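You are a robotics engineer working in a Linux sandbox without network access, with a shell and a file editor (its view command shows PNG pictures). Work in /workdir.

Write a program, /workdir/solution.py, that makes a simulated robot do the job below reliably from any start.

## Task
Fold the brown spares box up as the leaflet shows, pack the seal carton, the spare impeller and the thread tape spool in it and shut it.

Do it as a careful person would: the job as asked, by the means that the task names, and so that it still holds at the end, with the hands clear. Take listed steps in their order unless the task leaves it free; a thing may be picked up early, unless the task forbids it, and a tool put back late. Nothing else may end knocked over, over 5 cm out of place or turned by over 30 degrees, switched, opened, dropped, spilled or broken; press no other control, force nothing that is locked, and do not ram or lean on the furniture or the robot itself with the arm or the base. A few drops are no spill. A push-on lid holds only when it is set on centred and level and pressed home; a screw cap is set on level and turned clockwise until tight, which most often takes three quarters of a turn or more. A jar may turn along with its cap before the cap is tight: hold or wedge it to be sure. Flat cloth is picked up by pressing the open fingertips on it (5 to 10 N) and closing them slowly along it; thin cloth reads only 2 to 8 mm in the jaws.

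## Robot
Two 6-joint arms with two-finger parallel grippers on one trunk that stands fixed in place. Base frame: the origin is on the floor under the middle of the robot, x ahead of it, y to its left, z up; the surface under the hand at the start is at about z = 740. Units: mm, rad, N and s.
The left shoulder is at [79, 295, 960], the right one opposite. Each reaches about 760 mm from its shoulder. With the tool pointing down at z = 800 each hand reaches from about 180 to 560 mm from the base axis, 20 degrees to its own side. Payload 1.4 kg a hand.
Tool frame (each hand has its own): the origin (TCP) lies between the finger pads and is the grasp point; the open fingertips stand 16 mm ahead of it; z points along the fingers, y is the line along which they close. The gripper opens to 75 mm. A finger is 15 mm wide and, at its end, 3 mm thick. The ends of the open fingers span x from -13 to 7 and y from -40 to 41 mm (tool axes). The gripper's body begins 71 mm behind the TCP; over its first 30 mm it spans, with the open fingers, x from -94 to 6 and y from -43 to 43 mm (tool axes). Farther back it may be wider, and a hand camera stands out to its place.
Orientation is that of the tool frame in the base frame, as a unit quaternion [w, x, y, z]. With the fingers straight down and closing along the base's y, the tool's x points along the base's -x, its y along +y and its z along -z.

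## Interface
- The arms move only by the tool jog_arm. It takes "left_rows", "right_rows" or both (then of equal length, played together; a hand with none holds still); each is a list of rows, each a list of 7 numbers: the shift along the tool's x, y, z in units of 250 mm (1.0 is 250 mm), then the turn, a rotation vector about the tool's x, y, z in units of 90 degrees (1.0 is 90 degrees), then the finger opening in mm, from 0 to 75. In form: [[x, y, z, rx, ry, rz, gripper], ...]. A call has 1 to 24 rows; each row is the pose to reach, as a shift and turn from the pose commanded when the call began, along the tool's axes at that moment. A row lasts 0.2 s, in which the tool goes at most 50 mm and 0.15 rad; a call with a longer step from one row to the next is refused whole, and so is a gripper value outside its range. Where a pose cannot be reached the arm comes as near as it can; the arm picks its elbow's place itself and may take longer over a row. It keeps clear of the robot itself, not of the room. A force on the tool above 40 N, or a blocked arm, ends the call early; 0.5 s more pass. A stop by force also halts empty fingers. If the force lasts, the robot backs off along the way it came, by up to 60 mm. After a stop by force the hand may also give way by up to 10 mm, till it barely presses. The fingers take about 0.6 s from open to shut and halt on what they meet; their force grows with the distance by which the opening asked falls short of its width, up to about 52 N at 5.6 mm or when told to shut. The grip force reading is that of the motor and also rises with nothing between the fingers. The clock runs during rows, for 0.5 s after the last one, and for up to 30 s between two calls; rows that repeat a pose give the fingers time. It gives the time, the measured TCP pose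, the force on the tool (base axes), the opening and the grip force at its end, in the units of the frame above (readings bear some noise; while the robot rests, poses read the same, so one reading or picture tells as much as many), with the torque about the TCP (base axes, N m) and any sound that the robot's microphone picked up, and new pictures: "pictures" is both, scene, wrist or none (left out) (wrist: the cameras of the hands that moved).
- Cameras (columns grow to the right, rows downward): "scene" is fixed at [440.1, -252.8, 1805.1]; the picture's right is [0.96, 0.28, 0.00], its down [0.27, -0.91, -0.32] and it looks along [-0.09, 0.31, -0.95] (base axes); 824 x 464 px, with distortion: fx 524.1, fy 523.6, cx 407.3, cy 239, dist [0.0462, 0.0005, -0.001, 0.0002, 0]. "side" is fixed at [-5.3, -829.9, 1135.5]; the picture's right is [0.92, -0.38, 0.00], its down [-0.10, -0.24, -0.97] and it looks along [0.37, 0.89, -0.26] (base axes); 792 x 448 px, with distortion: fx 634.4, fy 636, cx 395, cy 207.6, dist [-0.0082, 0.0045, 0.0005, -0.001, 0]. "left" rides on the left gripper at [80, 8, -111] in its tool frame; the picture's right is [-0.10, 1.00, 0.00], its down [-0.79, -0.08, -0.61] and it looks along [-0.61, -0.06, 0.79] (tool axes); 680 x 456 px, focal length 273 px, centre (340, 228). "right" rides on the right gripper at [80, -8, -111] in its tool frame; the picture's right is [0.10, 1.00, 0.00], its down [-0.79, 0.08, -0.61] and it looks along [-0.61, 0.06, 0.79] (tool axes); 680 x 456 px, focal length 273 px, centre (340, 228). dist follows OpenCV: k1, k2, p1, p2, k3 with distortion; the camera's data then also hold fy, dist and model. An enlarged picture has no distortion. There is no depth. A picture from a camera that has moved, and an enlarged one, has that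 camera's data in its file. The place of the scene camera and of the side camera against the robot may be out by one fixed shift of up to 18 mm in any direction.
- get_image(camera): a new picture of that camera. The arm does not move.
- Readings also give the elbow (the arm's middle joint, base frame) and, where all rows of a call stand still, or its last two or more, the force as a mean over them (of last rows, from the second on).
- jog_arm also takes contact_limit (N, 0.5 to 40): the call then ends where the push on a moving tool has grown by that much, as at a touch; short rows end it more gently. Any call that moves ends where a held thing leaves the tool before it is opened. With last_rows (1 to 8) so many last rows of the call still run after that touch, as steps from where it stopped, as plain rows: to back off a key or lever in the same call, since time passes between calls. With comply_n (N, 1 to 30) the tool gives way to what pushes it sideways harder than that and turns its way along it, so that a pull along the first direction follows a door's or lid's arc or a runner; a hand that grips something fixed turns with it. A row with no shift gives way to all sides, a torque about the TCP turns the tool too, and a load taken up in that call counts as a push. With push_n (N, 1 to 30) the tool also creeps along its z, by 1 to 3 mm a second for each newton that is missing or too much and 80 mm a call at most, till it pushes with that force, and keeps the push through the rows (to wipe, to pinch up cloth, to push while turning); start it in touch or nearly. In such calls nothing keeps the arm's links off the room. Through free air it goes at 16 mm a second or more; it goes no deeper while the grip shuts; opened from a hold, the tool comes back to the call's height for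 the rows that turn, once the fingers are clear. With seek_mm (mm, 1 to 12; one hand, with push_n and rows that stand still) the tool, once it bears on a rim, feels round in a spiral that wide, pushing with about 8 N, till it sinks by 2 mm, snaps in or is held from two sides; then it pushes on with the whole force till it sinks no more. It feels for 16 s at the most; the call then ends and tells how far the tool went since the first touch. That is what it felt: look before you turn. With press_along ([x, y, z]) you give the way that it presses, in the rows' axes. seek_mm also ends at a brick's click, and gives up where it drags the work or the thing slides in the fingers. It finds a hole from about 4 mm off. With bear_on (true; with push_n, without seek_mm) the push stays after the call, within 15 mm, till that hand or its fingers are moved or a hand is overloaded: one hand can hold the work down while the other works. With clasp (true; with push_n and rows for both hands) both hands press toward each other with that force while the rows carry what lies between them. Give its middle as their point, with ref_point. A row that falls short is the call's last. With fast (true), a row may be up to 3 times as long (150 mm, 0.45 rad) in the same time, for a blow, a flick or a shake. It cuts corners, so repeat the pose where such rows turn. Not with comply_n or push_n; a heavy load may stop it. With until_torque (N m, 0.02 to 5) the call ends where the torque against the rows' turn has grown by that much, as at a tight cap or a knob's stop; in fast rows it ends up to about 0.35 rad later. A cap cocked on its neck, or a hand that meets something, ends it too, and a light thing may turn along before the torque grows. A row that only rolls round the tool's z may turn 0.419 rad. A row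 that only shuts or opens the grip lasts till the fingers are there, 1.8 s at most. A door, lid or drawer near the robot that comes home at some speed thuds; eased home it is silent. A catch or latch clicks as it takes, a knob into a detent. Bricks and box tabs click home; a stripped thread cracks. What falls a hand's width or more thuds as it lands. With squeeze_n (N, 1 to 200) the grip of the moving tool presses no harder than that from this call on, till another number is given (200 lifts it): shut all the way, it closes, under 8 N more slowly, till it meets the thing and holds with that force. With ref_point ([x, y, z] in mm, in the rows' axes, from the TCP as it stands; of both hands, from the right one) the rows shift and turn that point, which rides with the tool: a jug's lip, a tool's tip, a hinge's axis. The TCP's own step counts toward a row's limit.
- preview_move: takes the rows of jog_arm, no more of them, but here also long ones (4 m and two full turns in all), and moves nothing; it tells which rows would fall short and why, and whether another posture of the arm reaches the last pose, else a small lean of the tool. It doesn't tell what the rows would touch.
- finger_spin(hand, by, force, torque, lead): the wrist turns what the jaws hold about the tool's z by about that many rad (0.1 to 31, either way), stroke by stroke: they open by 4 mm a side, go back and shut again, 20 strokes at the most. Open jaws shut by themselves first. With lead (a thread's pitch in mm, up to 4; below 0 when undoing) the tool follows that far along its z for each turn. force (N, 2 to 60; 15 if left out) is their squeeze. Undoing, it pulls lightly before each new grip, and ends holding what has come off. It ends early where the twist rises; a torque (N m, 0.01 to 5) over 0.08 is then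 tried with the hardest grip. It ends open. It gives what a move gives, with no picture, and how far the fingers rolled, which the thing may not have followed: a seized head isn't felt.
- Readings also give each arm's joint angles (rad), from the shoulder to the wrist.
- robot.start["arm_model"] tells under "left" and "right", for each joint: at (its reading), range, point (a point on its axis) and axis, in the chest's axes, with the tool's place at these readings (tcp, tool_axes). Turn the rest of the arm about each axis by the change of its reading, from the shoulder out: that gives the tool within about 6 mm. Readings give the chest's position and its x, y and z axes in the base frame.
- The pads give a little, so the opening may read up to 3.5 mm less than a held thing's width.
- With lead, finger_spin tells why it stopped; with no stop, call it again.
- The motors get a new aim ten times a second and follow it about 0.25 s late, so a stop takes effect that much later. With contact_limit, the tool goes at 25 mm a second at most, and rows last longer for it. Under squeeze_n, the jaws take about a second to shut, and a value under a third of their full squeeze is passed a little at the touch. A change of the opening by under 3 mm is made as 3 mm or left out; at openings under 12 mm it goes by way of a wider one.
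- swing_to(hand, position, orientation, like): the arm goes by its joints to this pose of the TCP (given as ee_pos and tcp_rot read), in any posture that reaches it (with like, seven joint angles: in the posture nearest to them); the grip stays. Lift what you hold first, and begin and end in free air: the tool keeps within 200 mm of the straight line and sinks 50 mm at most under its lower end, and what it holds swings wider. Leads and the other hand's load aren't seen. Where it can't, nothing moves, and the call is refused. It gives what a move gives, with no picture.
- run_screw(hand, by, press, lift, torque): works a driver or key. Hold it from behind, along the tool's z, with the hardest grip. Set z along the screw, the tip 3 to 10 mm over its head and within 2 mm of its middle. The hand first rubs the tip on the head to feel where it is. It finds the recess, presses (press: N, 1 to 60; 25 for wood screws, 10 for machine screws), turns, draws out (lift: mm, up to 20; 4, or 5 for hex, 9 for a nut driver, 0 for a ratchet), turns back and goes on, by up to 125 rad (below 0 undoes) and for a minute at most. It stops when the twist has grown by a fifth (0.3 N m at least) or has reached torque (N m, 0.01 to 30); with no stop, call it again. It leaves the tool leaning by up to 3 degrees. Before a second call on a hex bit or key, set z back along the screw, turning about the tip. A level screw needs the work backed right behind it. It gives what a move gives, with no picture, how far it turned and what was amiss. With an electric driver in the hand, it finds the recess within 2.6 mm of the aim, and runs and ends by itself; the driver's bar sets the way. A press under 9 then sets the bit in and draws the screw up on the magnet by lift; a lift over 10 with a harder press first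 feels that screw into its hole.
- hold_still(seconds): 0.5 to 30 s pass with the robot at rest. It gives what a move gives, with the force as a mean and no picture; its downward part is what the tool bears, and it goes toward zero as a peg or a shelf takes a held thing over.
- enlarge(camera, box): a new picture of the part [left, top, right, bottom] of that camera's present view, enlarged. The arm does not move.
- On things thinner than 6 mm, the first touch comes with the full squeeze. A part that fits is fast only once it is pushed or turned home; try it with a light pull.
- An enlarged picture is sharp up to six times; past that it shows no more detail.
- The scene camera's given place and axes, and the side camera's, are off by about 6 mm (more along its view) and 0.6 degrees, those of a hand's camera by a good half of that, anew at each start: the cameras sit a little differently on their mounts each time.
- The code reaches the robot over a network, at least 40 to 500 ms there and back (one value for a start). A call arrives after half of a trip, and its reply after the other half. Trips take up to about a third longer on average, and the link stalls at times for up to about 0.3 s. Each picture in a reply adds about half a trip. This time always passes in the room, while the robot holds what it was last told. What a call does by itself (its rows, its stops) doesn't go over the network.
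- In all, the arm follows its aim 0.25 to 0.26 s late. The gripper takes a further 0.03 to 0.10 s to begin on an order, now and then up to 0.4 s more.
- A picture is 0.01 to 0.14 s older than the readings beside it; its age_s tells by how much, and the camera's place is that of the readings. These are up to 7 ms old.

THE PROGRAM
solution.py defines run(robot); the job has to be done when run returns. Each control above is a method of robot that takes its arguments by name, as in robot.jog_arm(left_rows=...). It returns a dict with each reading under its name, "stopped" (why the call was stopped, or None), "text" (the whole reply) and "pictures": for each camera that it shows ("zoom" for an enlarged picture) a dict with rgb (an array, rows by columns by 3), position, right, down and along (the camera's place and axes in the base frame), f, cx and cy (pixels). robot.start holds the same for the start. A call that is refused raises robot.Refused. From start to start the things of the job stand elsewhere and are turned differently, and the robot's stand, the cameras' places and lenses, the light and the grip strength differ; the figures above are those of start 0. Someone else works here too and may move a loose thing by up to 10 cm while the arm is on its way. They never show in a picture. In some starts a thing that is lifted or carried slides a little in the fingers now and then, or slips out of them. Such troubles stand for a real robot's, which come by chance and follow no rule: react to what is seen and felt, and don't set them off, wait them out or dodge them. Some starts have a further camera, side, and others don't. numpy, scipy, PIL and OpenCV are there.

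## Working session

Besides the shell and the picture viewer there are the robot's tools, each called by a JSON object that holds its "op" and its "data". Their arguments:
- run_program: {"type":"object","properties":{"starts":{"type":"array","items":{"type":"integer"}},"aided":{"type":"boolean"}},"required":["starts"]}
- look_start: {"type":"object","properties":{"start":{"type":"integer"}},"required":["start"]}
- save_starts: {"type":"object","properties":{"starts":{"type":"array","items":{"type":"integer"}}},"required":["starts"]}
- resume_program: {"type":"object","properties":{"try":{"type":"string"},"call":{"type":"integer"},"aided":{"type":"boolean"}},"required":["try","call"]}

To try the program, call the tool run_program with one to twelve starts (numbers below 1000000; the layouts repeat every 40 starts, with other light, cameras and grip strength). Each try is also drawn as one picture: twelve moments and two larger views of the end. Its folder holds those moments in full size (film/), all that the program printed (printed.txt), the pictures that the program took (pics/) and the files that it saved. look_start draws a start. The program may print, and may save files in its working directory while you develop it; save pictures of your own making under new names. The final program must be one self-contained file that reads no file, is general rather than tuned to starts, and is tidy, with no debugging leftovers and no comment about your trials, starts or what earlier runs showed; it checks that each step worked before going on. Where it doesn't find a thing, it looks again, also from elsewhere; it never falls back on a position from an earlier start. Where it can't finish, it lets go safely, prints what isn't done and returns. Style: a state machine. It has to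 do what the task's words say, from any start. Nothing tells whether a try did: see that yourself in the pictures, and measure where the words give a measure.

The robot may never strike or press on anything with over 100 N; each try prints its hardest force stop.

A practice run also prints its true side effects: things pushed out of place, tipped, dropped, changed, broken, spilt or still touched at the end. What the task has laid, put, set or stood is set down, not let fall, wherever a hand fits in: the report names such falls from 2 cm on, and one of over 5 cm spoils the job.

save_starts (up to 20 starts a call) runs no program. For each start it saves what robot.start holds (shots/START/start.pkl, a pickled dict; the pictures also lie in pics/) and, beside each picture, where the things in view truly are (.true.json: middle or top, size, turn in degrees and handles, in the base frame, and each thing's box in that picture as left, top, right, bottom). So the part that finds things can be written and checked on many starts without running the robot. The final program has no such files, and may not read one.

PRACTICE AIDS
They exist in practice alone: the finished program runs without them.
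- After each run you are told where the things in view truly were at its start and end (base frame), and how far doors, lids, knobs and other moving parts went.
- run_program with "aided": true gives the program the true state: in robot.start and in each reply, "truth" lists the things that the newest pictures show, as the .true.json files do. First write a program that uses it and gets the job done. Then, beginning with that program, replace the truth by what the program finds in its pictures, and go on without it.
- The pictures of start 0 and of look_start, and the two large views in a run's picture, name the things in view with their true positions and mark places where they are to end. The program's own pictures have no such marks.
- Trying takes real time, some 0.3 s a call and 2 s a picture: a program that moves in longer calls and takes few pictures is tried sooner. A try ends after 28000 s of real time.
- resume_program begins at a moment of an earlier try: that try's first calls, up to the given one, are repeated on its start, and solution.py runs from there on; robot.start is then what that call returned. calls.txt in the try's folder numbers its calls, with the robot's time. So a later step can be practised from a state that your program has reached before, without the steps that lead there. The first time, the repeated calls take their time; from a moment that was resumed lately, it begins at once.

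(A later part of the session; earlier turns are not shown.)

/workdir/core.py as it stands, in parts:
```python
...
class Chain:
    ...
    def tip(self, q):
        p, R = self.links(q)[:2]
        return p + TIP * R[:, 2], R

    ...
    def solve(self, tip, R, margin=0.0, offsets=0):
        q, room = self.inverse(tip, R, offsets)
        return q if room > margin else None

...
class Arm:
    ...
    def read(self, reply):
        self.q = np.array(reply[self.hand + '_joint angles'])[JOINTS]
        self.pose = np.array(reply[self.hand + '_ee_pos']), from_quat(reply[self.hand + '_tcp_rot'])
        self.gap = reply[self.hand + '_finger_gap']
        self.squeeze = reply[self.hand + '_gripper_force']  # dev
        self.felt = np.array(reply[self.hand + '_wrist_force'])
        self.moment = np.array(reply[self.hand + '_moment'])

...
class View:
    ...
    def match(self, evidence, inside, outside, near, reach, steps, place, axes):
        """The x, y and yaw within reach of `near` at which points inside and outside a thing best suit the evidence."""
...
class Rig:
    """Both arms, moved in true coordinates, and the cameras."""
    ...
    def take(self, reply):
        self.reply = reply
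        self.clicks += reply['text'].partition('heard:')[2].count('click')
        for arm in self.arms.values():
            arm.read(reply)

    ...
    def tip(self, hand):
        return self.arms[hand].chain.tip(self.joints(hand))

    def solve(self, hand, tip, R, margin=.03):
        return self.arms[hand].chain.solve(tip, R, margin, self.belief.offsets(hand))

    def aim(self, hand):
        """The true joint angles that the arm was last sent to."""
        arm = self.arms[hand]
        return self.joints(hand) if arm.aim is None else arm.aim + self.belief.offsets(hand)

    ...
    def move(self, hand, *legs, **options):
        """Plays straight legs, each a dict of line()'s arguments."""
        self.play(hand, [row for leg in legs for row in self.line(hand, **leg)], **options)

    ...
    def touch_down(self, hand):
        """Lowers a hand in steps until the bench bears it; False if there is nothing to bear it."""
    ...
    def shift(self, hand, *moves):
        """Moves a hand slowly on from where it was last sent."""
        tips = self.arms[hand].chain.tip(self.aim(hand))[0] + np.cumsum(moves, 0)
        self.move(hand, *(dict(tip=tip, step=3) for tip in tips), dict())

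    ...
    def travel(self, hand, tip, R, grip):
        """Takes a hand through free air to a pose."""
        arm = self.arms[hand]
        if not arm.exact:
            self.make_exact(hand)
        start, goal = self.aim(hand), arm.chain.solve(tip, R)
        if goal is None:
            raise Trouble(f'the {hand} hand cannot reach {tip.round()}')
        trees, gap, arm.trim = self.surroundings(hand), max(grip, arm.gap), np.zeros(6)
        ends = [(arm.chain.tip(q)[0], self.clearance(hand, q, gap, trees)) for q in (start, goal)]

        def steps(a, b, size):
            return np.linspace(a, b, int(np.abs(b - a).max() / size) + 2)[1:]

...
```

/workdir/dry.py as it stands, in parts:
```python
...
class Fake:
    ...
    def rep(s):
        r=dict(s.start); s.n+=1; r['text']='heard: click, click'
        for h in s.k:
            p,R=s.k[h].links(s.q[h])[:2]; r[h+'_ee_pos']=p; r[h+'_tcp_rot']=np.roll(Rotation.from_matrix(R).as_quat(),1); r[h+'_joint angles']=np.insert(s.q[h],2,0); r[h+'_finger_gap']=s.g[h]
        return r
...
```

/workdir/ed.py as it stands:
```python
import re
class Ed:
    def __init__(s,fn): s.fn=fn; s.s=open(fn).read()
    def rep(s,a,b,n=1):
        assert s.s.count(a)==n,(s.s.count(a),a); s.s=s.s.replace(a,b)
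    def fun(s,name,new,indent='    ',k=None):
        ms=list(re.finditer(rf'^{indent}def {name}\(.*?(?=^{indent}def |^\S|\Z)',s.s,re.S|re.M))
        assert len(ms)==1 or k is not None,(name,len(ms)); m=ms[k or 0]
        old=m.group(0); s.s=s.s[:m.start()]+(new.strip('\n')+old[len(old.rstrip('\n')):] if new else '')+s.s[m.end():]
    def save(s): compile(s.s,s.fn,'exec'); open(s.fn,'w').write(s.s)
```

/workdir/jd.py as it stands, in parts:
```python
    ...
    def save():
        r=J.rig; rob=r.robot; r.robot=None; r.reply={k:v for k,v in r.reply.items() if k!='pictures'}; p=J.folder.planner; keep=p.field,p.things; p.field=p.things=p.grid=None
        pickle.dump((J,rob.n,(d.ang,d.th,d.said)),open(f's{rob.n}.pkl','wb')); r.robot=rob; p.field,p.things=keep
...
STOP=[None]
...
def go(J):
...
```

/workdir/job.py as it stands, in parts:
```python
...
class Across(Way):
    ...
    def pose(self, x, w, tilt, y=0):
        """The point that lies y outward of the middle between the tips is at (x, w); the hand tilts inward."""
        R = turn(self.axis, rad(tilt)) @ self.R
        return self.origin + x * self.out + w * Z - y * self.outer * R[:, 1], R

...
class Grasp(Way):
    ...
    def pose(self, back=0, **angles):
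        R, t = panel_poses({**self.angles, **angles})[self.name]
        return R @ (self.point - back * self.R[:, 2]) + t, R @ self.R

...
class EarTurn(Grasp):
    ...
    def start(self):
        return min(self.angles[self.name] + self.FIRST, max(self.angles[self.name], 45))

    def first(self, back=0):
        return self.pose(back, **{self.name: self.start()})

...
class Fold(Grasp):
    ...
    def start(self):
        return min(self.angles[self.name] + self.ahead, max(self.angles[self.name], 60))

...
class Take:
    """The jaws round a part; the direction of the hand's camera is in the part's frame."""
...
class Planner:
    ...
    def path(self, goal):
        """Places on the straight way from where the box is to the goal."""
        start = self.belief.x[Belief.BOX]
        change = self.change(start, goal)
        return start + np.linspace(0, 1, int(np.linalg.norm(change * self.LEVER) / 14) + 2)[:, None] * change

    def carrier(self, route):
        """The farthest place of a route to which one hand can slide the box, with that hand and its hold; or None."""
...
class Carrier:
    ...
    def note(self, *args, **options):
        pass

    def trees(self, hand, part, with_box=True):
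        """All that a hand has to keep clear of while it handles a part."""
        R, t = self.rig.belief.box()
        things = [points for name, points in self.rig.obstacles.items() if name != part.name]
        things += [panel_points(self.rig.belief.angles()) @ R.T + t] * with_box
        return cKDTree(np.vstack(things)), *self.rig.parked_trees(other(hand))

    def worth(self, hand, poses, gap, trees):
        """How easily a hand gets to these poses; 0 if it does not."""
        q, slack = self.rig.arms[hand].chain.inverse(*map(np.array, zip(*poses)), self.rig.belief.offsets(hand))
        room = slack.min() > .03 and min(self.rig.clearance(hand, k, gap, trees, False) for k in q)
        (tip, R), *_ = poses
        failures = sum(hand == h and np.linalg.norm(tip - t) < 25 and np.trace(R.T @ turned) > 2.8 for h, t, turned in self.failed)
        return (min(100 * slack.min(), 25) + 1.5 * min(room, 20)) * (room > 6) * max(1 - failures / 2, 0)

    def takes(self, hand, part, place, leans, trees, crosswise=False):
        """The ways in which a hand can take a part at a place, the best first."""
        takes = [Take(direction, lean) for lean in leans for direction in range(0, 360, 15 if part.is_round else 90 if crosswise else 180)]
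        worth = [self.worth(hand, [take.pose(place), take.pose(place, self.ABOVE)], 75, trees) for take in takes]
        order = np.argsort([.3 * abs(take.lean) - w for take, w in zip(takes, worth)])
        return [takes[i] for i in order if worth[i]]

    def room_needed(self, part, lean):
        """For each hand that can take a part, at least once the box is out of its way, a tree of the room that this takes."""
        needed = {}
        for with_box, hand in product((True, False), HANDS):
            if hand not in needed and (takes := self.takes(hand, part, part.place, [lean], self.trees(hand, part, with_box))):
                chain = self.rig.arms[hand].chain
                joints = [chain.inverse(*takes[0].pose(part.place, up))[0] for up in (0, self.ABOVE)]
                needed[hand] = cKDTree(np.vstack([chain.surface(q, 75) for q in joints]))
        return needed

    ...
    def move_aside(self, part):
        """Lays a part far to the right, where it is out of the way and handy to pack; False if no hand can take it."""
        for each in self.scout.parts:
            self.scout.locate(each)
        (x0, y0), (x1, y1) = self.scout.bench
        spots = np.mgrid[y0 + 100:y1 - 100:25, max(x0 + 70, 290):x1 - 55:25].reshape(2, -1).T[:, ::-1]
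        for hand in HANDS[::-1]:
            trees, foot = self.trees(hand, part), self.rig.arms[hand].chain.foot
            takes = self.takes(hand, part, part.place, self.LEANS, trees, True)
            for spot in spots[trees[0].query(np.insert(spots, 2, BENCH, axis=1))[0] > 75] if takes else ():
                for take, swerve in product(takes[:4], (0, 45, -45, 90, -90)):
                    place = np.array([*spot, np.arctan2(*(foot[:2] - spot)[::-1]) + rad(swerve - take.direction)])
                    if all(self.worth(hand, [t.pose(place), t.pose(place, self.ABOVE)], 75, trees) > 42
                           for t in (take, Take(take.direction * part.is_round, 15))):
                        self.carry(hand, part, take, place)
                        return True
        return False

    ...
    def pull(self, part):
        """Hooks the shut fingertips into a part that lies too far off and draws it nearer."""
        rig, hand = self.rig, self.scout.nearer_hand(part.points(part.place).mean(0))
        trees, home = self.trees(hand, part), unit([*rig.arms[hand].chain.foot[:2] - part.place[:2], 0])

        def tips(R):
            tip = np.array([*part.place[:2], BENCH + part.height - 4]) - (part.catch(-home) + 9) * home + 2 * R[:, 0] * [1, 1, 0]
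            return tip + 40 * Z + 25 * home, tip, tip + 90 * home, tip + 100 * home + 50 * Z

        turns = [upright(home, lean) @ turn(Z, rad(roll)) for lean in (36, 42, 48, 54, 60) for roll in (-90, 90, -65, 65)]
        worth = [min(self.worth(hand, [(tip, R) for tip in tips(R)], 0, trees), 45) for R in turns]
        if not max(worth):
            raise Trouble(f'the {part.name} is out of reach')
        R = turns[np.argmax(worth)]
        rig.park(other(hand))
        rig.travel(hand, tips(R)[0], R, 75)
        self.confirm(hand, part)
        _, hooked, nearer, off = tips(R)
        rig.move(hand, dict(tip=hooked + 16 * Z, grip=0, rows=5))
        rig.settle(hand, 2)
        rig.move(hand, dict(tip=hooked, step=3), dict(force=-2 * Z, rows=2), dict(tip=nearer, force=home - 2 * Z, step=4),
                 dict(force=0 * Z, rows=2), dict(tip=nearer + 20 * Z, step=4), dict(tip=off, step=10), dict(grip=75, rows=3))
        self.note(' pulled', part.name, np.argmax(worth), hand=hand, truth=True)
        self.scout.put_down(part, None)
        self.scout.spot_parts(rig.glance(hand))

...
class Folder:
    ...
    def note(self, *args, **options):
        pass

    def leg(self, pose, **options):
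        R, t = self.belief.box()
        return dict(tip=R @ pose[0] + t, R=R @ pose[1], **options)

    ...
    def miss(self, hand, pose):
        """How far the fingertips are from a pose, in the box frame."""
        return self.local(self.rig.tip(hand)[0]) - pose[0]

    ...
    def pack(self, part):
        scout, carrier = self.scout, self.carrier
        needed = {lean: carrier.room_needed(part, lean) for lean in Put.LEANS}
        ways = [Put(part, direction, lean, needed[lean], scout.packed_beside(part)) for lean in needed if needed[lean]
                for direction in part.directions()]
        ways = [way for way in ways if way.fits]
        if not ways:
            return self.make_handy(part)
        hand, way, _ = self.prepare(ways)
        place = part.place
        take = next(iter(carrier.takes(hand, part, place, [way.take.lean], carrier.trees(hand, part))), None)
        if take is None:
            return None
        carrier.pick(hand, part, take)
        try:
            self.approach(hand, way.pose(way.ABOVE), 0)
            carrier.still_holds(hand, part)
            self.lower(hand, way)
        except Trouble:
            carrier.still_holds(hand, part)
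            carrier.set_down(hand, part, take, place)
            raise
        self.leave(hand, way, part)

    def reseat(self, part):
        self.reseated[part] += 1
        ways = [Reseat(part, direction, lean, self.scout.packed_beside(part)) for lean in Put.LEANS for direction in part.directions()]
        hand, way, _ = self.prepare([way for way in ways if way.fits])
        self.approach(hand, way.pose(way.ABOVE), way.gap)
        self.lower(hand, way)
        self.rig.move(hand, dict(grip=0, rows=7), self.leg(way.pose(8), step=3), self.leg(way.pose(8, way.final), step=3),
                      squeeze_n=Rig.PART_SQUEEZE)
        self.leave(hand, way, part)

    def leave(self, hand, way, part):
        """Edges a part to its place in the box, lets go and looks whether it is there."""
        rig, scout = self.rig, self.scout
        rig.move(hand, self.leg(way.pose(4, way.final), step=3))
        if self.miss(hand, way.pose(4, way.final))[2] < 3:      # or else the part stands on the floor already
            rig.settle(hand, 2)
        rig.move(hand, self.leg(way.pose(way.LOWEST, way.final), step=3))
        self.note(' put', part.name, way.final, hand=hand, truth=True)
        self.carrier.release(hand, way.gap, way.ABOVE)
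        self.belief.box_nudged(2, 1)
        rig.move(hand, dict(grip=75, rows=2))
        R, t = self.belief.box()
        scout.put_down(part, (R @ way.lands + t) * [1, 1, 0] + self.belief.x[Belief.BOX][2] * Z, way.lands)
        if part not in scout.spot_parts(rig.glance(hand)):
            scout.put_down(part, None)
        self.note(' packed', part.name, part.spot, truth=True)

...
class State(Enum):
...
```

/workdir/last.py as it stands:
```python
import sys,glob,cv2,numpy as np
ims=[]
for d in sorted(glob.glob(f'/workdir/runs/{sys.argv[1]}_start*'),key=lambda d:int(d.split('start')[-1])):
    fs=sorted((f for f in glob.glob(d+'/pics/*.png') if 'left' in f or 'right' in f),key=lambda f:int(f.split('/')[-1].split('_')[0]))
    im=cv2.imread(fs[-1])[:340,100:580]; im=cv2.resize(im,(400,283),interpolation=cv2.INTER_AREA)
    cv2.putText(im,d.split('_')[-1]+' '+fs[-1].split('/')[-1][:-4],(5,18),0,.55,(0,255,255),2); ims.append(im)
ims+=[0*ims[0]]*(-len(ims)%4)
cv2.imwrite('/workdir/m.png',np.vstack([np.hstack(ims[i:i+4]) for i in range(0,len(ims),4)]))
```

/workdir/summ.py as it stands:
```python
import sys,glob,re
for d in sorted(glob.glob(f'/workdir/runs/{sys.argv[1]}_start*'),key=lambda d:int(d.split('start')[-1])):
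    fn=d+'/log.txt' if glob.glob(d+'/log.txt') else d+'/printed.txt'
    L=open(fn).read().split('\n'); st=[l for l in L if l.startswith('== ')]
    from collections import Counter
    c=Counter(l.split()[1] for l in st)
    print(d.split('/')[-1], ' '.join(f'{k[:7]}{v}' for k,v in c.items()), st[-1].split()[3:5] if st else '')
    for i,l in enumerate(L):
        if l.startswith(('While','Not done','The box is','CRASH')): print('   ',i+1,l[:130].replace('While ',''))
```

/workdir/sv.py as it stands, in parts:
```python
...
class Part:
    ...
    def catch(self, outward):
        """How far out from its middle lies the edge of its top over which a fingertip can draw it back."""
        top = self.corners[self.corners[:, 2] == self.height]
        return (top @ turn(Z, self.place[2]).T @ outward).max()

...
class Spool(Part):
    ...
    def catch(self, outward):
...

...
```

```bash
cd /workdir && cp core.py core_22.py && cat > e33.py <<'E'
from ed import Ed
e=Ed('core.py')
e.rep("start, goal = self.aim(hand), arm.chain.solve(tip, R)","start, goal = self.aim(hand), self.solve(hand, tip, R, -.01)")
e.save()
e=Ed('job.py')
e.rep("""    def worth(self, hand, poses, gap, trees):
""","""    def worth(self, hand, poses, gap, trees, margin=.03):
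""")
e.rep("room = slack.min() > .03 and min(","room = slack.min() > margin and min(")
e.rep("""    def takes(self, hand, part, place, leans, trees, crosswise=False):
        \"\"\"The ways in which a hand can take a part at a place, the best first.\"\"\"
        takes = [Take(direction, lean) for lean in leans for direction in range(0, 360, 15 if part.is_round else 90 if crosswise else 180)]
        worth = [self.worth(hand, [take.pose(place), take.pose(place, self.ABOVE)], 75, trees) for take in takes]
""","""    def takes(self, hand, part, leans, trees, to_pack=True):
        \"\"\"The ways in which a hand can take a part, the best first. Any will do to lay it aside.\"\"\"
        step, margin = 15 if part.is_round else 180 if to_pack else 90, .11 if to_pack else .03
        takes = [Take(direction, lean) for lean in leans for direction in range(0, 360, step)]
        worth = [self.worth(hand, [take.pose(part.place, up) for up in (0, self.ABOVE)], 75, trees, margin) for take in takes]
""")
e.rep("self.takes(hand, part, part.place, [lean], self.trees(hand, part, with_box))","self.takes(hand, part, [lean], self.trees(hand, part, with_box))")
e.rep("self.takes(hand, part, part.place, self.LEANS, trees, True)","self.takes(hand, part, self.LEANS, trees, False)")
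e.rep("carrier.takes(hand, part, place, [way.take.lean], carrier.trees(hand, part))","carrier.takes(hand, part, [way.take.lean], carrier.trees(hand, part))")
e.rep("""            raise
        self.leave(hand, way, part)
""","""            raise
        borne = self.miss(hand, way.pose(5))[2]     # by the floor or by another part
        self.leave(hand, way, part, 4 if borne < 2.5 else 8 + borne)
""")
e.rep("""        self.rig.move(hand, dict(grip=0, rows=7), self.leg(way.pose(8), step=3), self.leg(way.pose(8, way.final), step=3),
                      squeeze_n=Rig.PART_SQUEEZE)
        self.leave(hand, way, part)
""","""        self.rig.move(hand, dict(grip=0, rows=7), squeeze_n=Rig.PART_SQUEEZE)
        self.leave(hand, way, part, 9)
""")
e.rep("""    def leave(self, hand, way, part):
        \"\"\"Edges a part to its place in the box, lets go and looks whether it is there.\"\"\"
        rig, scout = self.rig, self.scout
        rig.move(hand, self.leg(way.pose(4, way.final), step=3))
        if self.miss(hand, way.pose(4, way.final))[2] < 3:      # or else the part stands on the floor already
""","""    def leave(self, hand, way, part, up):
        \"\"\"Edges a part at some height to its place in the box, sets it down and looks whether it is there.\"\"\"
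        rig, scout = self.rig, self.scout
        rig.move(hand, self.leg(way.pose(up), step=3), self.leg(way.pose(up, way.final), step=3))
        if self.miss(hand, way.pose(up, way.final))[2] < 3:     # or else it does not hang free
""")
e.rep("""BENCH + part.height - 4]) - (part.catch(-home) + 9) * home""","""BENCH + part.height - 4]) - (part.catch(-home) + 14) * home""")
e.rep("""        rig.move(hand, dict(tip=hooked, step=3), dict(force=-2 * Z, rows=2), dict(tip=nearer, force=home - 2 * Z, step=4),
                 dict(force=0 * Z, rows=2), dict(tip=nearer + 20 * Z, step=4), dict(tip=off, step=10), dict(grip=75, rows=3))
""","""        rig.move(hand, dict(tip=hooked + 6 * Z, step=3))
        rig.touch_down(hand)
        self.note(' hooked', part.name, rig.tip(hand)[0] - hooked, rig.arms[hand].chain.tip(rig.aim(hand))[0] - hooked, hand=hand, truth=True)
        rig.shift(hand, nearer - hooked)
        self.note(' drawn', part.name, rig.tip(hand)[0] - nearer, hand=hand, truth=True)
        rig.move(hand, dict(tip=nearer + 20 * Z, step=4), dict(tip=off, step=10), dict(grip=75, rows=3))
""")
e.save()
E
python e33.py && grep -n "takes(" job.py dry.py | cut -c1-170; cat > solution.py <<'E'
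import sys; sys.path.insert(0,'/workdir')
from jd import *
def run(robot):
    J,d=start(robot,'114_270_730'); J.GOES=12
    STOP[0]=lambda J: J.state is State.SHUT
    go(J)
E
```

```text
job.py:704:    def takes(self, hand, part, leans, trees, to_pack=True):
job.py:716:            if hand not in needed and (takes := self.takes(hand, part, [lean], self.trees(hand, part, with_box))):
job.py:799:            takes = self.takes(hand, part, self.LEANS, trees, False)
job.py:1358:        take = next(iter(carrier.takes(hand, part, [way.take.lean], carrier.trees(hand, part))), None)
```

{"op": "resume_program", "data": {"try": "114_start270", "call": 730, "aided": true}}

```text
start 270: the program ran to its end; ended at 1931 s after 115 calls; force stops 0; side effects: none; picture: runs/115_start270/film.png
truly, at the start (base frame, mm): brown spares box middle [515.0, 197.0, 741.0], turned -156.0 degrees; seal carton middle [398.0, -28.0, 752.0], turned 117.0 degrees; brown spares box inside top [516.0, 196.0, 743.0], turned -156.0 degrees; spare impeller middle [440.0, -151.0, 751.0], turned -142.0 degrees; thread tape spool middle [747.0, -69.0, 749.0], turned 166.0 degrees; brown spares box right side middle [411.0, 151.0, 741.0], turned to -0.0 degrees (shut 90.0, open 0.0); brown spares box right front ear middle [374.0, 236.0, 741.0], turned to -0.0 degrees (shut 90.0, open 0.0); brown spares box right back ear middle [449.0, 67.0, 741.0], turned to 0.0 degrees (shut 90.0, open 0.0); brown spares box front wall middle [477.0, 284.0, 741.0], turned to -0.0 degrees (shut 90.0, open 0.0); brown spares box wall top middle [465.0, 312.0, 741.0], turned to -0.0 degrees (shut 90.0, open 0.0); brown spares box right lid wing middle [497.0, -14.0, 741.0], turned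 to 0.0 degrees (shut 90.0, open 0.0); brown spares box inner wall middle [452.0, 340.0, 741.0], turned to -0.0 degrees (shut 90.0, open 0.0); brown spares box back wall middle [554.0, 111.0, 741.0], turned to -0.0 degrees (shut 90.0, open 0.0); brown spares box lid middle [590.0, 30.0, 741.0], turned to -0.0 degrees (shut 90.0, open 0.0); brown spares box left side middle [620.0, 244.0, 741.0], turned to -0.0 degrees (shut 90.0, open 0.0); brown spares box left front ear middle [582.0, 328.0, 741.0], turned to -0.0 degrees (shut 90.0, open 0.0)
truly, at the end (base frame, mm): brown spares box middle [468.0, 5.0, 741.0], turned 87.0 degrees; seal carton middle [474.0, -47.0, 755.0], turned -3.0 degrees; brown spares box inside top [466.0, 5.0, 743.0], turned 87.0 degrees; spare impeller middle [449.0, 5.0, 754.0], turned 155.0 degrees; thread tape spool middle [476.0, 49.0, 752.0], turned -20.0 degrees; brown spares box right lid wing middle [324.0, 95.0, 831.0], turned to 89.1 degrees (shut 90.0, open 0.0); brown spares box lid middle [309.0, 14.0, 813.0], turned to -0.5 degrees (shut 90.0, open 0.0); brown spares box right back ear middle [406.0, 66.0, 770.0], turned to 87.1 degrees (shut 90.0, open 0.0); brown spares box lid flap middle [268.0, 16.0, 873.0], turned to 70.4 degrees (shut 90.0, open 0.0); brown spares box back wall middle [380.0, 10.0, 759.0], turned to 38.2 degrees (shut 90.0, open 0.0); brown spares box right side middle [472.0, 92.0, 769.0], turned to 88.6 degrees (shut 90.0, open 0.0); brown spares box left lid wing middle [315.0, -69.0, 831.0], turned to 89.1 degrees (shut 90.0, open 0.0); brown spares box left back ear middle [400.0, -48.0, 769.0], turned to 87.2 degrees (shut 90.0, open 0.0); brown spares box wall top middle [531.0, 2.0, 797.0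], turned to 79.2 degrees (shut 90.0, open 0.0); brown spares box inner wall middle [527.0, 2.0, 771.0], turned to 100.0 degrees (shut 90.0, open 0.0); brown spares box right front ear middle [534.0, 59.0, 770.0], turned to 89.9 degrees (shut 90.0, open 0.0)
truly, parts that move: brown spares box right side turns from 90 (shut) to 0 (open) degrees: -0 at the start, -0 to 147.5 on the way, 88.6 at the end; brown spares box right front ear turns from 90 (shut) to 0 (open) degrees: -0 at the start, -26.8 to 147.3 on the way, 89.9 at the end; brown spares box right back ear turns from 90 (shut) to 0 (open) degrees: 0 at the start, -27.2 to 148 on the way, 87.1 at the end; brown spares box front wall turns from 90 (shut) to 0 (open) degrees: -0 at the start, -0.5 to 90.6 on the way, 89.6 at the end; brown spares box wall top turns from 90 (shut) to 0 (open) degrees: -0 at the start, -1.1 to 97.5 on the way, 79.2 at the end; brown spares box right lid wing turns from 90 (shut) to 0 (open) degrees: 0 at the start, 0 to 149.3 on the way, 89.1 at the end; brown spares box inner wall turns from 90 (shut) to 0 (open) degrees: -0 at the start, -0 to 109.7 on the way, 100 at the end; brown spares box back wall turns from 90 (shut) to 0 (open) degrees: -0 at the start, -1.4 to 88.6 on the way, 38.2 at the end
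```

```bash
cd /workdir; cut -c1-250 runs/115_start270/log.txt; grep -h "pulled" runs/1[01]*/log.txt runs/09*/log.txt | wc -l; grep -l "pulled" runs/1[01]*/log.txt runs/09*/log.txt
```

```text
== PACK call 730 t=1705 box (524,135,88)
  settle [ 0.5 -0.   3. ] -> [ 0.2 -0.8 -1.8] 1 calls; trim [ 0.   5.1 -1.4  0.  -3.9  0. ]
 hooked thread tape spool [ 4.6  1.1 -7.4] [  0.2  -0.1 -17.9] true [749.0, -70.0, 749.0] yaw 166.0 tilt 0 inbox [-196.6 -232.1    9. ] {} [532, 131] 88.0 [-192.8 -232.2    6.6] F[-0.8  1.4  1.3] g0.0/42.5
 drawn thread tape spool [11.   3.6 -2.3] true [676.0, -94.0, 749.0] yaw 164.0 tilt 0 inbox [-223.2 -160.     9. ] {} [532, 131] 88.0 [-222.6 -154.6   11.7] F[-0.3 -2.1  0.2] g0.0/43.5
 pulled thread tape spool 12 true [667.0, -97.0, 749.0] yaw 164.0 tilt 0 inbox [-226.5 -151.1    9. ] {} [532, 131] 88.0 [-230.7 -132.    55.8] F[ 0.6 -1.6 -1.2] g75.0/0.0
== PACK call 754 t=1754 box (524,135,88)
aside right thread tape spool [ 418. -312.]
  settle [-0.3  0.3  2.7] -> [-1.5 -0.2 -0.8] 1 calls; trim [ 0.  10.  -9.   3.5  0.   0. ]
  straddle [ 3.2  2.  -4. ] True [-3.2 -0.7  3.1]
  straddle [ 9. -1. -6.] True [ 0.   2.6 -0. ]
 picked thread tape spool [655.4 -93.4] 180 44 true [668.0, -101.0, 749.0] yaw 165.0 tilt 0 inbox [-230.3 -152.4    9. ] {} [532, 131] 88.0 [-224.6 -156.4   -1.2] F[-0.6  2.3  1.5] g52.2/16.1
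== PACK call 782 t=1808 box (524,135,88)
slide left ('R', 1, 15) [460.   0.] 87.96
 seen {} {} [466, 5] 87.0
plan right ('thread tape spool', 180, 24, array([50, -2]), array([ 44., -12.]), np.float64(8.0), np.float64(3.8)) None
  straddle [-1.5 -0.1 -1.8] True [-0.3  1.3  0.1]
 picked thread tape spool [ 418.5 -314. ] 90 24 true [419.0, -316.0, 749.0] yaw 164.0 tilt 0 inbox [-324.8   29.4    9. ] {} [466, 5] 87.0 [-326.3   31.6    0.6] F[-0.3  0.3  6.8] g52.2/17.4
  lower 45 [-0.3 -0.2  1.4]
  settle [ 3.5  3.1 10. ] -> [ 0.2 -2.3 -0.6] 6 calls; trim [-1.  -4.8  5.   1.9  1.6  0. ]
  lower 28 [-2.3 -0.3 -0.6]
  lower 5 [-1.3 -1.2  4. ]
 put thread tape spool [ 44. -12.   0.] true [482.0, 50.0, 763.0] yaw -16.0 tilt 2 inbox [ 43.6 -19.2  23. ] {} [466, 5] 87.0 [ 53.2 -14.   14.7] F[ 1.1 -0.6  2.2] g52.2/16.8
 packed thread tape spool [42.1 -4.8  0. ] true [476.0, 49.0, 752.0] yaw -20.0 tilt 0 inbox [ 42.3 -13.2  12. ] {} [468, 5] 87.0
== PACK call 840 t=1915 box (461,7,88)
== SHUT call 845 t=1930 box (462,9,87)
halted
22
runs/101_start137/log.txt
runs/110_start230/log.txt
runs/110_start231/log.txt
runs/111_start257/log.txt
runs/114_start270/log.txt
runs/114_start297/log.txt
runs/115_start270/log.txt
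runs/092_start17/log.txt
runs/098_start30/log.txt
runs/099_start31/log.txt
```

```bash
cd /workdir && cat > drops.py <<'E'
import re,glob,sys
rows=[]
for f in sum((glob.glob(f'runs/{r}_*/log.txt') for r in sys.argv[1:]),[]):
    L=open(f).read().split('\n')
    for i,l in enumerate(L):
        m=re.match(r' put (\w+ \w+).* true \[([^\]]*)\].*tilt (\d+)',l)
        if m:
            n=next((x for x in L[i+1:i+6] if x.startswith(' packed')),None)
            if not n: continue
            k=re.search(r'true \[([^\]]*)\].*?tilt (\d+)',n)
            rows.append((float(m.group(2).split(',')[2])-float(k.group(1).split(',')[2]),int(k.group(2)),f[5:17],m.group(1)))
print(len(rows),'drops',sorted(r[0] for r in rows)[::-1][:30]); print([r for r in sorted(rows)[::-1][:8]]); print('tilted',[r for r in rows if r[1]>4])
E
python drops.py 110 111 113 114
```

```text
137 drops [10.0, 9.0, 9.0, 7.0, 7.0, 7.0, 7.0, 6.0, 6.0, 6.0, 5.0, 5.0, 5.0, 5.0, 5.0, 5.0, 5.0, 5.0, 4.0, 4.0, 4.0, 4.0, 4.0, 3.0, 3.0, 3.0, 3.0, 3.0, 3.0, 3.0]
[(10.0, 0, '113_start264', 'thread tape'), (9.0, 0, '113_start294', 'seal carton'), (9.0, 0, '111_start258', 'thread tape'), (7.0, 0, '114_start292', 'spare impeller'), (7.0, 0, '114_start277', 'thread tape'), (7.0, 0, '114_start276', 'thread tape'), (7.0, 0, '114_start273', 'spare impeller'), (6.0, 0, '114_start285', 'seal carton')]
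tilted [(5.0, 19, '114_start276', 'seal carton')]
```

```bash
cd /workdir && python summ.py 114 | cut -c1-200; sed -n '/== FRONT_WALL/,/== BACK_WALL/p' runs/114_start277/log.txt | cut -c1-210; tail -20 runs/114_start277/log.txt | cut -c1-200; tail -8 runs/114_start278/log.txt | cut -c1-200
```

```text
114_start270 SURVEY1 SIDES4 BACK_EA3 FRONT_E4 FRONT_W2 BACK_WA2 WINGS4 PACK10 ['794', 't=1859']
    167 Not done: packing the parts; shutting the lid
114_start273 SURVEY1 SIDES4 BACK_EA3 FRONT_E4 FRONT_W2 BACK_WA2 WINGS4 PACK4 SHUT2 ['757', 't=1448']
    163 The box is folded, packed and shut.
114_start274 SURVEY1 SIDES4 BACK_EA3 FRONT_E4 FRONT_W2 BACK_WA2 WINGS4 PACK4 SHUT2 ['794', 't=1736']
    171 The box is folded, packed and shut.
114_start275 SURVEY1 SIDES4 BACK_EA3 FRONT_E4 FRONT_W2 BACK_WA2 WINGS4 PACK6 RECOVER1 SHUT2 ['796', 't=1700']
    121 packing the parts: the spare impeller is not between the fingers.
    179 The box is folded, packed and shut.
114_start276 SURVEY1 SIDES4 BACK_EA3 FRONT_E4 FRONT_W2 BACK_WA2 WINGS4 PACK8 RECOVER3 SHUT2 ['937', 't=1755']
    129 packing the parts: the left hand cannot reach [ 426. -101.  798.].
    134 packing the parts: a move was stopped: stopped in row 6 (left hand): the force on the tool passed its limit at 40 N (the rea
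    138 packing the parts: the left hand cannot reach [ 425. -102.  798.].
    202 The box is folded, packed and shut.
114_start277 SURVEY1 SIDES4 BACK_EA3 FRONT_E4 FRONT_W6 BACK_WA2 WINGS4 PACK6 RECOVER1 SHUT2 ['1083', 't=2508']
    181 packing the parts: something keeps the hand from coming down into the box.
    225 The box is folded, packed and shut.
114_start278 SURVEY1 SIDES4 BACK_EA3 FRONT_E4 FRONT_W2 BACK_WA2 WINGS4 PACK6 SHUT2 ['934', 't=1804']
    196 The box is folded, packed and shut.
114_start279 SURVEY1 SIDES6 RECOVER2 BACK_EA3 FRONT_E4 FRONT_W2 BACK_WA2 WINGS4 PACK5 SHUT2 ['872', 't=1755']
    8 standing the sides up: the left hand cannot reach [310. 154. 783.].
    12 standing the sides up: the left hand cannot reach [310. 156. 781.].
    187 The box is folded, packed and shut.
114_start285 SURVEY1 SIDES4 BACK_EA3 FRONT_E4 FRONT_W2 BACK_WA2 WINGS4 PACK4 SHUT2 ['783', 't=1747']
    164 The box is folded, packed and shut.
114_start289 SURVEY1 SIDES4 BACK_EA3 FRONT_E4 FRONT_W2 BACK_WA2 WINGS4 PACK5 SHUT2 ['817', 't=1712']
    176 The box is folded, packed and shut.
114_start292 SURVEY1 SIDES4 BACK_EA3 FRONT_E5 FRONT_W2 BACK_WA2 WINGS4 PACK4 SHUT2 ['803', 't=1553']
    179 The box is folded, packed and shut.
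114_start297 SURVEY1 SIDES4 BACK_EA3 FRONT_E4 FRONT_W2 BACK_WA2 WINGS4 PACK6 SHUT2 ['805', 't=1549']
    176 The box is folded, packed and shut.
== FRONT_WALL call 331 t=902 box (380,82,-11)
slide left ('R', 1, 0) [400. 100.] 149.46
 seen {} {} [397, 105] 149.0
plan left ('F', -1, 10, 0) ('hold', 150, 90, 36)
  # 363 stopped in row 3 (left hand): the held thing left the tool; the commanded pose is now the measured one
  # 365 stopped in row 5 (left hand): the held thing left the tool; the commanded pose is now the measured one
 rise {'LF': 89.3, 'B': 1.4, 'F': 87.0, 'I': 13.5, 'RF': 89.3} [397, 102] 149.0 tilt 1 743.0 [ -2.8 -58.6 102.8] F[ 0.1 -3.7  1.2] g2.1/54.2 hold 10.2
 risen {} [397, 102] 149.0 tilt 1 743.0 [ -3.  -57.8 103.2] F[-1.4 -3.3  1.2] g2.1/54.2 hold 10.0
 seen {'F': '47+-0.8', 'I': '18+-1.6'} {'B': -0.0, 'F': 46.8, 'T': 0.2, 'I': 19.1, 'RF': 88.2} [396, 103] 149.0
  settle [-1.2  0.7 -4.4] -> [5.8 1.1 4. ] 6 calls; trim [-0.4 -9.2 -6.6  1.6  2.7  0. ]
 deep 0 3.87 [-5.1 -5.1  2.4] {'LF': 88.3, 'F': 44.8, 'T': -2.2, 'I': 15.2} [396, 103] 149.0 [  -5.1 -110.    45.7] F[-0.2 -1.   0.2] g2.1/53.7 hold 10.3
 deep 2.14 -3.58 [ 0.5  1.7 -3.4] {'F': 46.4, 'T': 7.4, 'I': 4.4} [395, 103] 149.0 [   0.5 -103.2   40. ] F[0.  0.1 0.4] g2.4/53.8 hold 9.4
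 deep -0.18 2.04 [-3.7 -1.7  2.2] {'T': -1.7, 'I': 11.9} [395, 103] 149.0 [  -3.7 -106.5   45.5] F[-0.2 -0.8  0.4] g2.2/53.6 hold 9.1
 deep 0.86 2.1 [-2.3 -0.7  2.6] {'F': 48.4, 'T': -2.7} [395, 103] 149.0 [  -2.3 -105.5   45.9] F[-1.8 -1.5 -0.2] g2.1/53.5 hold 9.4
 top {'F': 12.9, 'T': 70.9, 'I': 38.1} [395, 103] 149.0 [  -3.8 -119.1   22.7] F[-1.4 -0.5  3.9] g2.3/54.2 hold 9.5
 again {'F': 80.0, 'T': 33.0, 'I': 10.2} [395, 103] 149.0 [ -4.  -71.4  63.6] F[ 3.1 -2.9  3.3] g2.1/53.9 hold 10.4
 seen {'F': '41+-1.3', 'T': '46+-3.6', 'I': '12+-3.5'} {'F': 41.9, 'T': 40.4, 'I': 17.4} [395, 103] 149.0
 up 1.0 [ 2.   1.6 -0.5] {'LF': 90.0, 'B': 1.5, 'F': 89.7, 'RF': 89.6} [395, 103] 149.0 tilt 2 743.0 [  2.  -37.7  72.7] F[-2.4 -3.4  0. ] g74.9/0.8 hold 9.5
  # 438 stopped in row 6 (left hand): the held thing left the tool; the commanded pose is now the measured one
 roll [ -1.9 -37.3   2.5] {'LF': 84.1, 'B': -0.2, 'F': 0.0, 'T': 112.8, 'I': 29.4, 'RF': 88.2} [394, 101] 149.0 [ -1.9 -88.3  12.5] F[ 0.8 -6.   5.1] g35.8/3.2 hold 11.8
  # 447 stopped in row 11 (left hand): the held thing left the tool; the commanded pose is now the measured one
 clamp {'F': 11.4, 'T': 79.6, 'I': 18.5} [391, 96] 149.0 [  -2.5 -101.4   16.6] F[ 0.6 -7.4  1.7] g11.6/4.0 hold 13.6
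  # 453 stopped in row 2 (left hand): the held thing left the tool; the commanded pose is now the measured one
 drag 12 -32.0 {'F': -0.2, 'T': 89.0, 'I': 10.7} [389, 94] 149.0 [  -3.3 -105.    12.6] F[-0.8 -7.8 19.1] g2.5/27.2 hold 12.5
 drag 18 -32.0 {} [388, 93] 150.0 [  -5.1 -104.5   13.3] F[ 0.3 -8.4 19.7] g2.8/18.1 hold 13.3
  (look050 left 0.73)
 seen {'F': '24+-1.3', 'T': '55+-4.8', 'I': '21+-4.7'} {'F': 22.9, 'T': 62.3, 'I': 14.4} [388, 93] 150.0
== FRONT_WALL call 478 t=1208 box (389,86,149)
plan left ('F', -1, 10, 0) ('hold', 150, 90, 36)
 up 1.0 [ 1.5  1.9 -2.3] {'B': 7.2, 'F': 34.0, 'lid': 8.5} [387, 92] 150.0 tilt 16 768.0 [  1.5 -37.4  70.9] F[-2.4 -3.2 -1. ] g75.0/0.0 hold 11.2
 roll [ 1.8 -5.7  8.5] {'LF': 85.7, 'B': 8.6, 'F': 59.6, 'T': 16.7, 'I': 83.7, 'lid': -0.0} [387, 94] 150.0 tilt 9 751.0 [  1.8 -56.7  18.5] F[ 2.3 -4.8  7.6] g49.8/51.4 hold 9.9
 clamp {'B': 7.2} [388, 94] 150.0 tilt 7 750.0 [  2.5 -59.7  15.4] F[ 2.9 -0.7  2.4] g49.8/51.0 hold 9.3
 drag 12 -32.0 {'LF': 86.7, 'B': -0.0, 'F': 67.1, 'T': 26.0, 'I': 69.9} [387, 95] 150.0 [  0.4 -58.3   9.2] F[-2.1 -1.2 20.4] g50.4/14.2 hold 9.2
 drag 18 -32.0 {'F': 64.2, 'T': 24.9, 'I': 72.5} [387, 95] 150.0 [  1.5 -62.2   9.4] F[-2.  -2.  20.8] g49.3/16.4 hold 9.9
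  (look053 left 0.00)
 seen {'F': '26+-1.5', 'T': '57+-4.9', 'I': '31+-4.4'} {'F': 27.6, 'T': 40.1, 'I': 48.0} [387, 95] 150.0
== FRONT_WALL call 530 t=1312 box (385,89,149)
plan left ('F', -1, 10, 0) ('hold', 150, 90, 36)
  settle [ 0.5 -1.5  0.6] -> [ 0.5 -1.5  0.6] 0 calls; trim [0. 0. 0. 0. 0. 0.]
 up 1.0 [ 0.8 -1.1 -2.6] {'B': 6.6, 'F': 36.3, 'lid': 7.8} [387, 94] 150.0 tilt 14 765.0 [  0.8 -40.4  70.5] F[-1.3 -5.4 -0.5] g75.0/0.3 hold 10.6
 roll [ 2.2 -3.9  5.9] {'F': 61.6, 'T': 16.5, 'I': 95.9, 'lid': -0.0} [387, 97] 151.0 tilt 7 750.0 [  2.2 -54.9  15.9] F[-2.5 -2.9  7.8] g51.4/53.4 hold 10.5
 clamp {'B': 5.6} [387, 97] 151.0 tilt 6 748.0 [  2.4 -58.4  12.3] F[3.  0.1 1.6] g51.4/52.8 hold 9.3
 drag 12 -32.0 {'B': -0.0, 'F': 65.8, 'T': 21.7, 'I': 88.3} [387, 97] 151.0 [  0.2 -57.9   8.4] F[-1.6 -1.4 20.5] g52.2/15.3 hold 8.8
 drag 18 -32.0 {'F': 62.6, 'T': 23.6} [386, 97] 151.0 [  0.3 -61.3   9.3] F[-0.7 -3.2 21.4] g52.0/19.0 hold 9.7
  (look056 left 0.00)
 seen {'F': '25+-1.6', 'T': '57+-5.0', 'I': '34+-4.5'} {'F': 27.6, 'T': 33.6, 'I': 56.3} [386, 97] 151.0
== FRONT_WALL call 580 t=1415 box (385,91,150)
plan left ('F', -1, 10, 0) ('hold', 150, 90, 36)
 up 1.22 [ 0.4 -0.2 -0.5] {'B': 7.5, 'F': 51.3, 'lid': 5.3} [386, 97] 151.0 tilt 13 761.0 [  0.4 -39.4  72.6] F[ 1.1 -3.6 -0.1] g74.8/1.5 hold 10.6
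 roll [ 0.8 -3.1 -2.3] {'LF': 97.5, 'B': -0.0, 'F': 72.5, 'T': 14.3, 'I': 104.2, 'lid': 0.0, 'R': 89.5, 'RF': 91.2} [386, 98] 151.0 [  0.8 -54.1   7.7] F[-2.2 -1.   2.5] g49.3/52.7 hold 9.2
 clamp {'LF': 88.4, 'F': 69.8, 'RF': 88.4} [386, 98] 151.0 [  1.1 -58.3   6.9] F[-0.2  1.7 -0.7] g49.3/52.8 hold 8.9
 drag 12 -32.0 {'T': 20.2, 'I': 99.4} [386, 98] 151.0 [ -2.6 -57.3  12.6] F[-0.1  0.5 20.4] g50.0/14.8 hold 8.5
 drag 18 -32.0 {'T': 16.9, 'I': 102.6, 'R': 90.5} [386, 98] 151.0 [ -1.5 -55.8  11.5] F[-0.6  0.5 20.3] g49.5/18.4 hold 7.8
  (look059 left 0.78)
 seen {'F': '30+-1.4', 'T': '60+-5.1', 'I': '35+-5.0'} {'F': 32.0, 'T': 32.3, 'I': 61.7} [386, 98] 151.0
== FRONT_WALL call 631 t=1520 box (387,93,150)
plan left ('F', -1, 10, 0) ('hold', 150, 90, 36)
 up 1.0 [ 2.4  0.4 -1.9] {'B': 2.6, 'F': 85.1, 'R': 87.7} [387, 99] 151.0 tilt 3 745.0 [  2.4 -38.8  71.3] F[-1.3 -4.9  0.5] g75.0/0.0 hold 10.5
 roll [ 3.8  0.8 -3.5] {'LF': 89.4, 'B': -0.0, 'F': 88.0, 'T': 65.4, 'I': 86.0, 'RF': 89.4} [387, 99] 151.0 [  3.8 -50.2   6.5] F[0.4 1.1 1.6] g34.6/1.0 hold 9.9
  # 655 stopped in row 12 (left hand): the held thing left the tool; the commanded pose is now the measured one
 clamp {'F': 89.8, 'T': 69.6, 'I': 107.6} [387, 99] 151.0 tilt 1 742.0 [  4.4 -60.3   5.6] F[ 1.7  1.  -0.5] g11.6/4.1 hold 8.6
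 drag 12 -32.0 {'T': 73.0} [386, 99] 151.0 [  2.3 -60.5   9.9] F[-0.1 -0.3 20.8] g8.6/34.3 hold 8.4
  # 674 heard: click, click
 drag 18 -26.0 {'T': 80.3, 'I': 100.1, 'R': 88.7} [386, 99] 151.0 [  0.1 -60.4  16.8] F[ 0.3  0.4 21.3] g9.3/17.3 hold 8.8
 seen {'F': '88+-0.8', 'T': '81+-1.1', 'I': '98+-1.1'} {'B': -1.0, 'RB': 87.0} [386, 99] 151.0
== FRONT_WALL call 682 t=1624 box (388,93,150)
== BACK_WALL call 682 t=1624 box (388,93,150)
slide left ('R', 1, 0) [420.  60.] 170.61
 seen {} {} [413, 70] 171.0
slide left ('R', -1, 0) [420.  20.] 200.48
 seen {} {} [415, 27] -159.0
plan right ('shut', 1, 25, 25) ('wall', 0, 1, -15)
 lid [ 88.   0. -35.  75.] [ 0.8 -1.9 -1.4] {'LB': 89.3, 'B': 86.1, 'lid': 4.5} [415, 27] -159.0 [ 25.8  42.  170.5] F[-0.2  1.3 -0.7] g74.9/0.6 hold 7.7
 lid [ 90.  12. -40.  75.] [ 0.7 -0.3  0.3] {'B': 90.4, 'lid': 11.3} [415, 27] -159.0 [ 25.7  21.5 173.2] F[0.2 1.1 0.7] g74.9/0.3 hold 7.0
 lid [ 90.  12. -40.  56.] [ 0.9 -1.9 -0.1] {} [415, 27] -159.0 [ 25.9  27.1 166.7] F[-1.5  0.   1. ] g55.7/0.2 hold 7.4
 lid [ 90.  12. -31.  46.] [ 0.7 -4.7  2.2] {'lid': 13.9, 'flap': 81.4} [415, 27] -159.0 [ 25.7  25.8 163. ] F[ 2.3  1.4 -0.1] g45.9/0.2 hold 7.6
 lid [ 90.  12. -21.  34.] [  0.2 -11.2   3.6] {'lid': 18.0, 'flap': 98.0} [415, 27] -159.0 [ 25.2  22.7 158.9] F[1.5 0.4 1.9] g33.8/3.2 hold 7.3
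 lid [ 90.   13.  -19.   29.3] [ -0.3 -12.4   4.1] {'lid': 19.2, 'flap': 105.9} [415, 27] -159.0 [ 24.7  21.8 157.7] F[0.7 0.8 2.7] g29.1/1.7 hold 7.8
 lid [90.  44.  12.  29.3] [ -0.8 -10.3  -2.2] {'T': 76.8, 'lid': 50.0, 'RB': 90.0} [416, 27] -160.0 [ 24.2 -21.4 121. ] F[2.3 0.4 1.5] g29.1/1.3
 lid [89.  74.  40.  29.3] [ 3.  -1.5 -8.1] {'B': 89.1, 'lid': 80.7, 'flap': 102.4} [416, 18] -159.0 [ 28.  -34.3  69.3] F[2.1 2.4 0.6] g29.3/1.3
 lid [90. 74. 25. 44.] [ 3.4  4.5 -4.6] {'B': 86.6, 'lid': 79.4, 'flap': 94.8} [412, 23] -161.0 [ 28.4 -38.   71.7] F[-0.9  0.2  0.4] g44.5/0.0
 lid [90. 76.  5. 58.] [ 3.4  3.6 -2.9] {} [409, 27] -163.0 [ 28.4 -47.8  77.4] F[-1.6 -1.5  1.6] g57.8/0.4
 lid [90. 93.  0. 60.] [ 2.9  1.2 -1.2] {'L': 89.7, 'B': 89.8, 'lid': 93.3, 'R': 89.7, 'RB': 91.5, 'flap': 86.8} [409, 27] -163.0 [ 27.9 -54.2  54.6] F[-1.5 -1.3  3.4] g60.7/0.3
 pressed {'B': 88.3, 'lid': 94.8, 'RB': 89.5, 'flap': 85.1} [410, 27] -163.0 [ 27.4 -54.6  56.8] F[-1.5 -0.7 10.6] g60.6/0.1
 seen {'B': '88+-1.3', 'lid': '92+-1.3', 'flap': '86+-3.0'} {} [410, 27] -163.0
== SHUT call 1083 t=2508 box (410,22,196)
The box is folded, packed and shut.
 lid [89. 74. 40. 28.] [ 1.9  0.4 -6.6] {'B': 87.0, 'lid': 83.4, 'flap': 116.1} [380, 26] -153.0 [  1.9 -31.9  71.2] F[2.5 3.  1.4] g26.7/2.5
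 lid [90. 74. 25. 44.] [ 2.5  5.9 -5.1] {'lid': 80.8, 'flap': 95.9} [377, 29] -153.0 [  2.5 -36.5  71.3] F[-1.1 -1.6  2. ] g43.8/0.3
 lid [90. 76.  5. 58.] [ 2.5  4.3 -3. ] {'flap': 94.6} [372, 37] -155.0 [  2.5 -47.1  77.3] F[-1.7 -1.5  1.4] g58.2/0.7
 lid [90. 93.  0. 60.] [1.1 2.1 2.6] {'B': 90.3, 'lid': 92.8, 'flap': 87.4, 'LW': 88.1} [372, 37] -155.0 [  1.1 -53.3  58.4] F[-0.   0.4  2.7] g61.1/0.1
 pressed {'B': 88.7, 'lid': 94.4, 'flap': 85.5} [372, 37] -155.0 [  0.9 -51.9  58.8] F[ 0.1 -0.3 12.2] g61.1/0.0
 seen {'B': '88+-1.6', 'lid': '94+-3.0', 'flap': '86+-3.0'} {'RB': 89.5} [372, 37] -155.0
== SHUT call 934 t=1804 box (393,24,203)
The box is folded, packed and shut.
```

```bash
cd /workdir && python last.py 114
```

```text
(no output)
```

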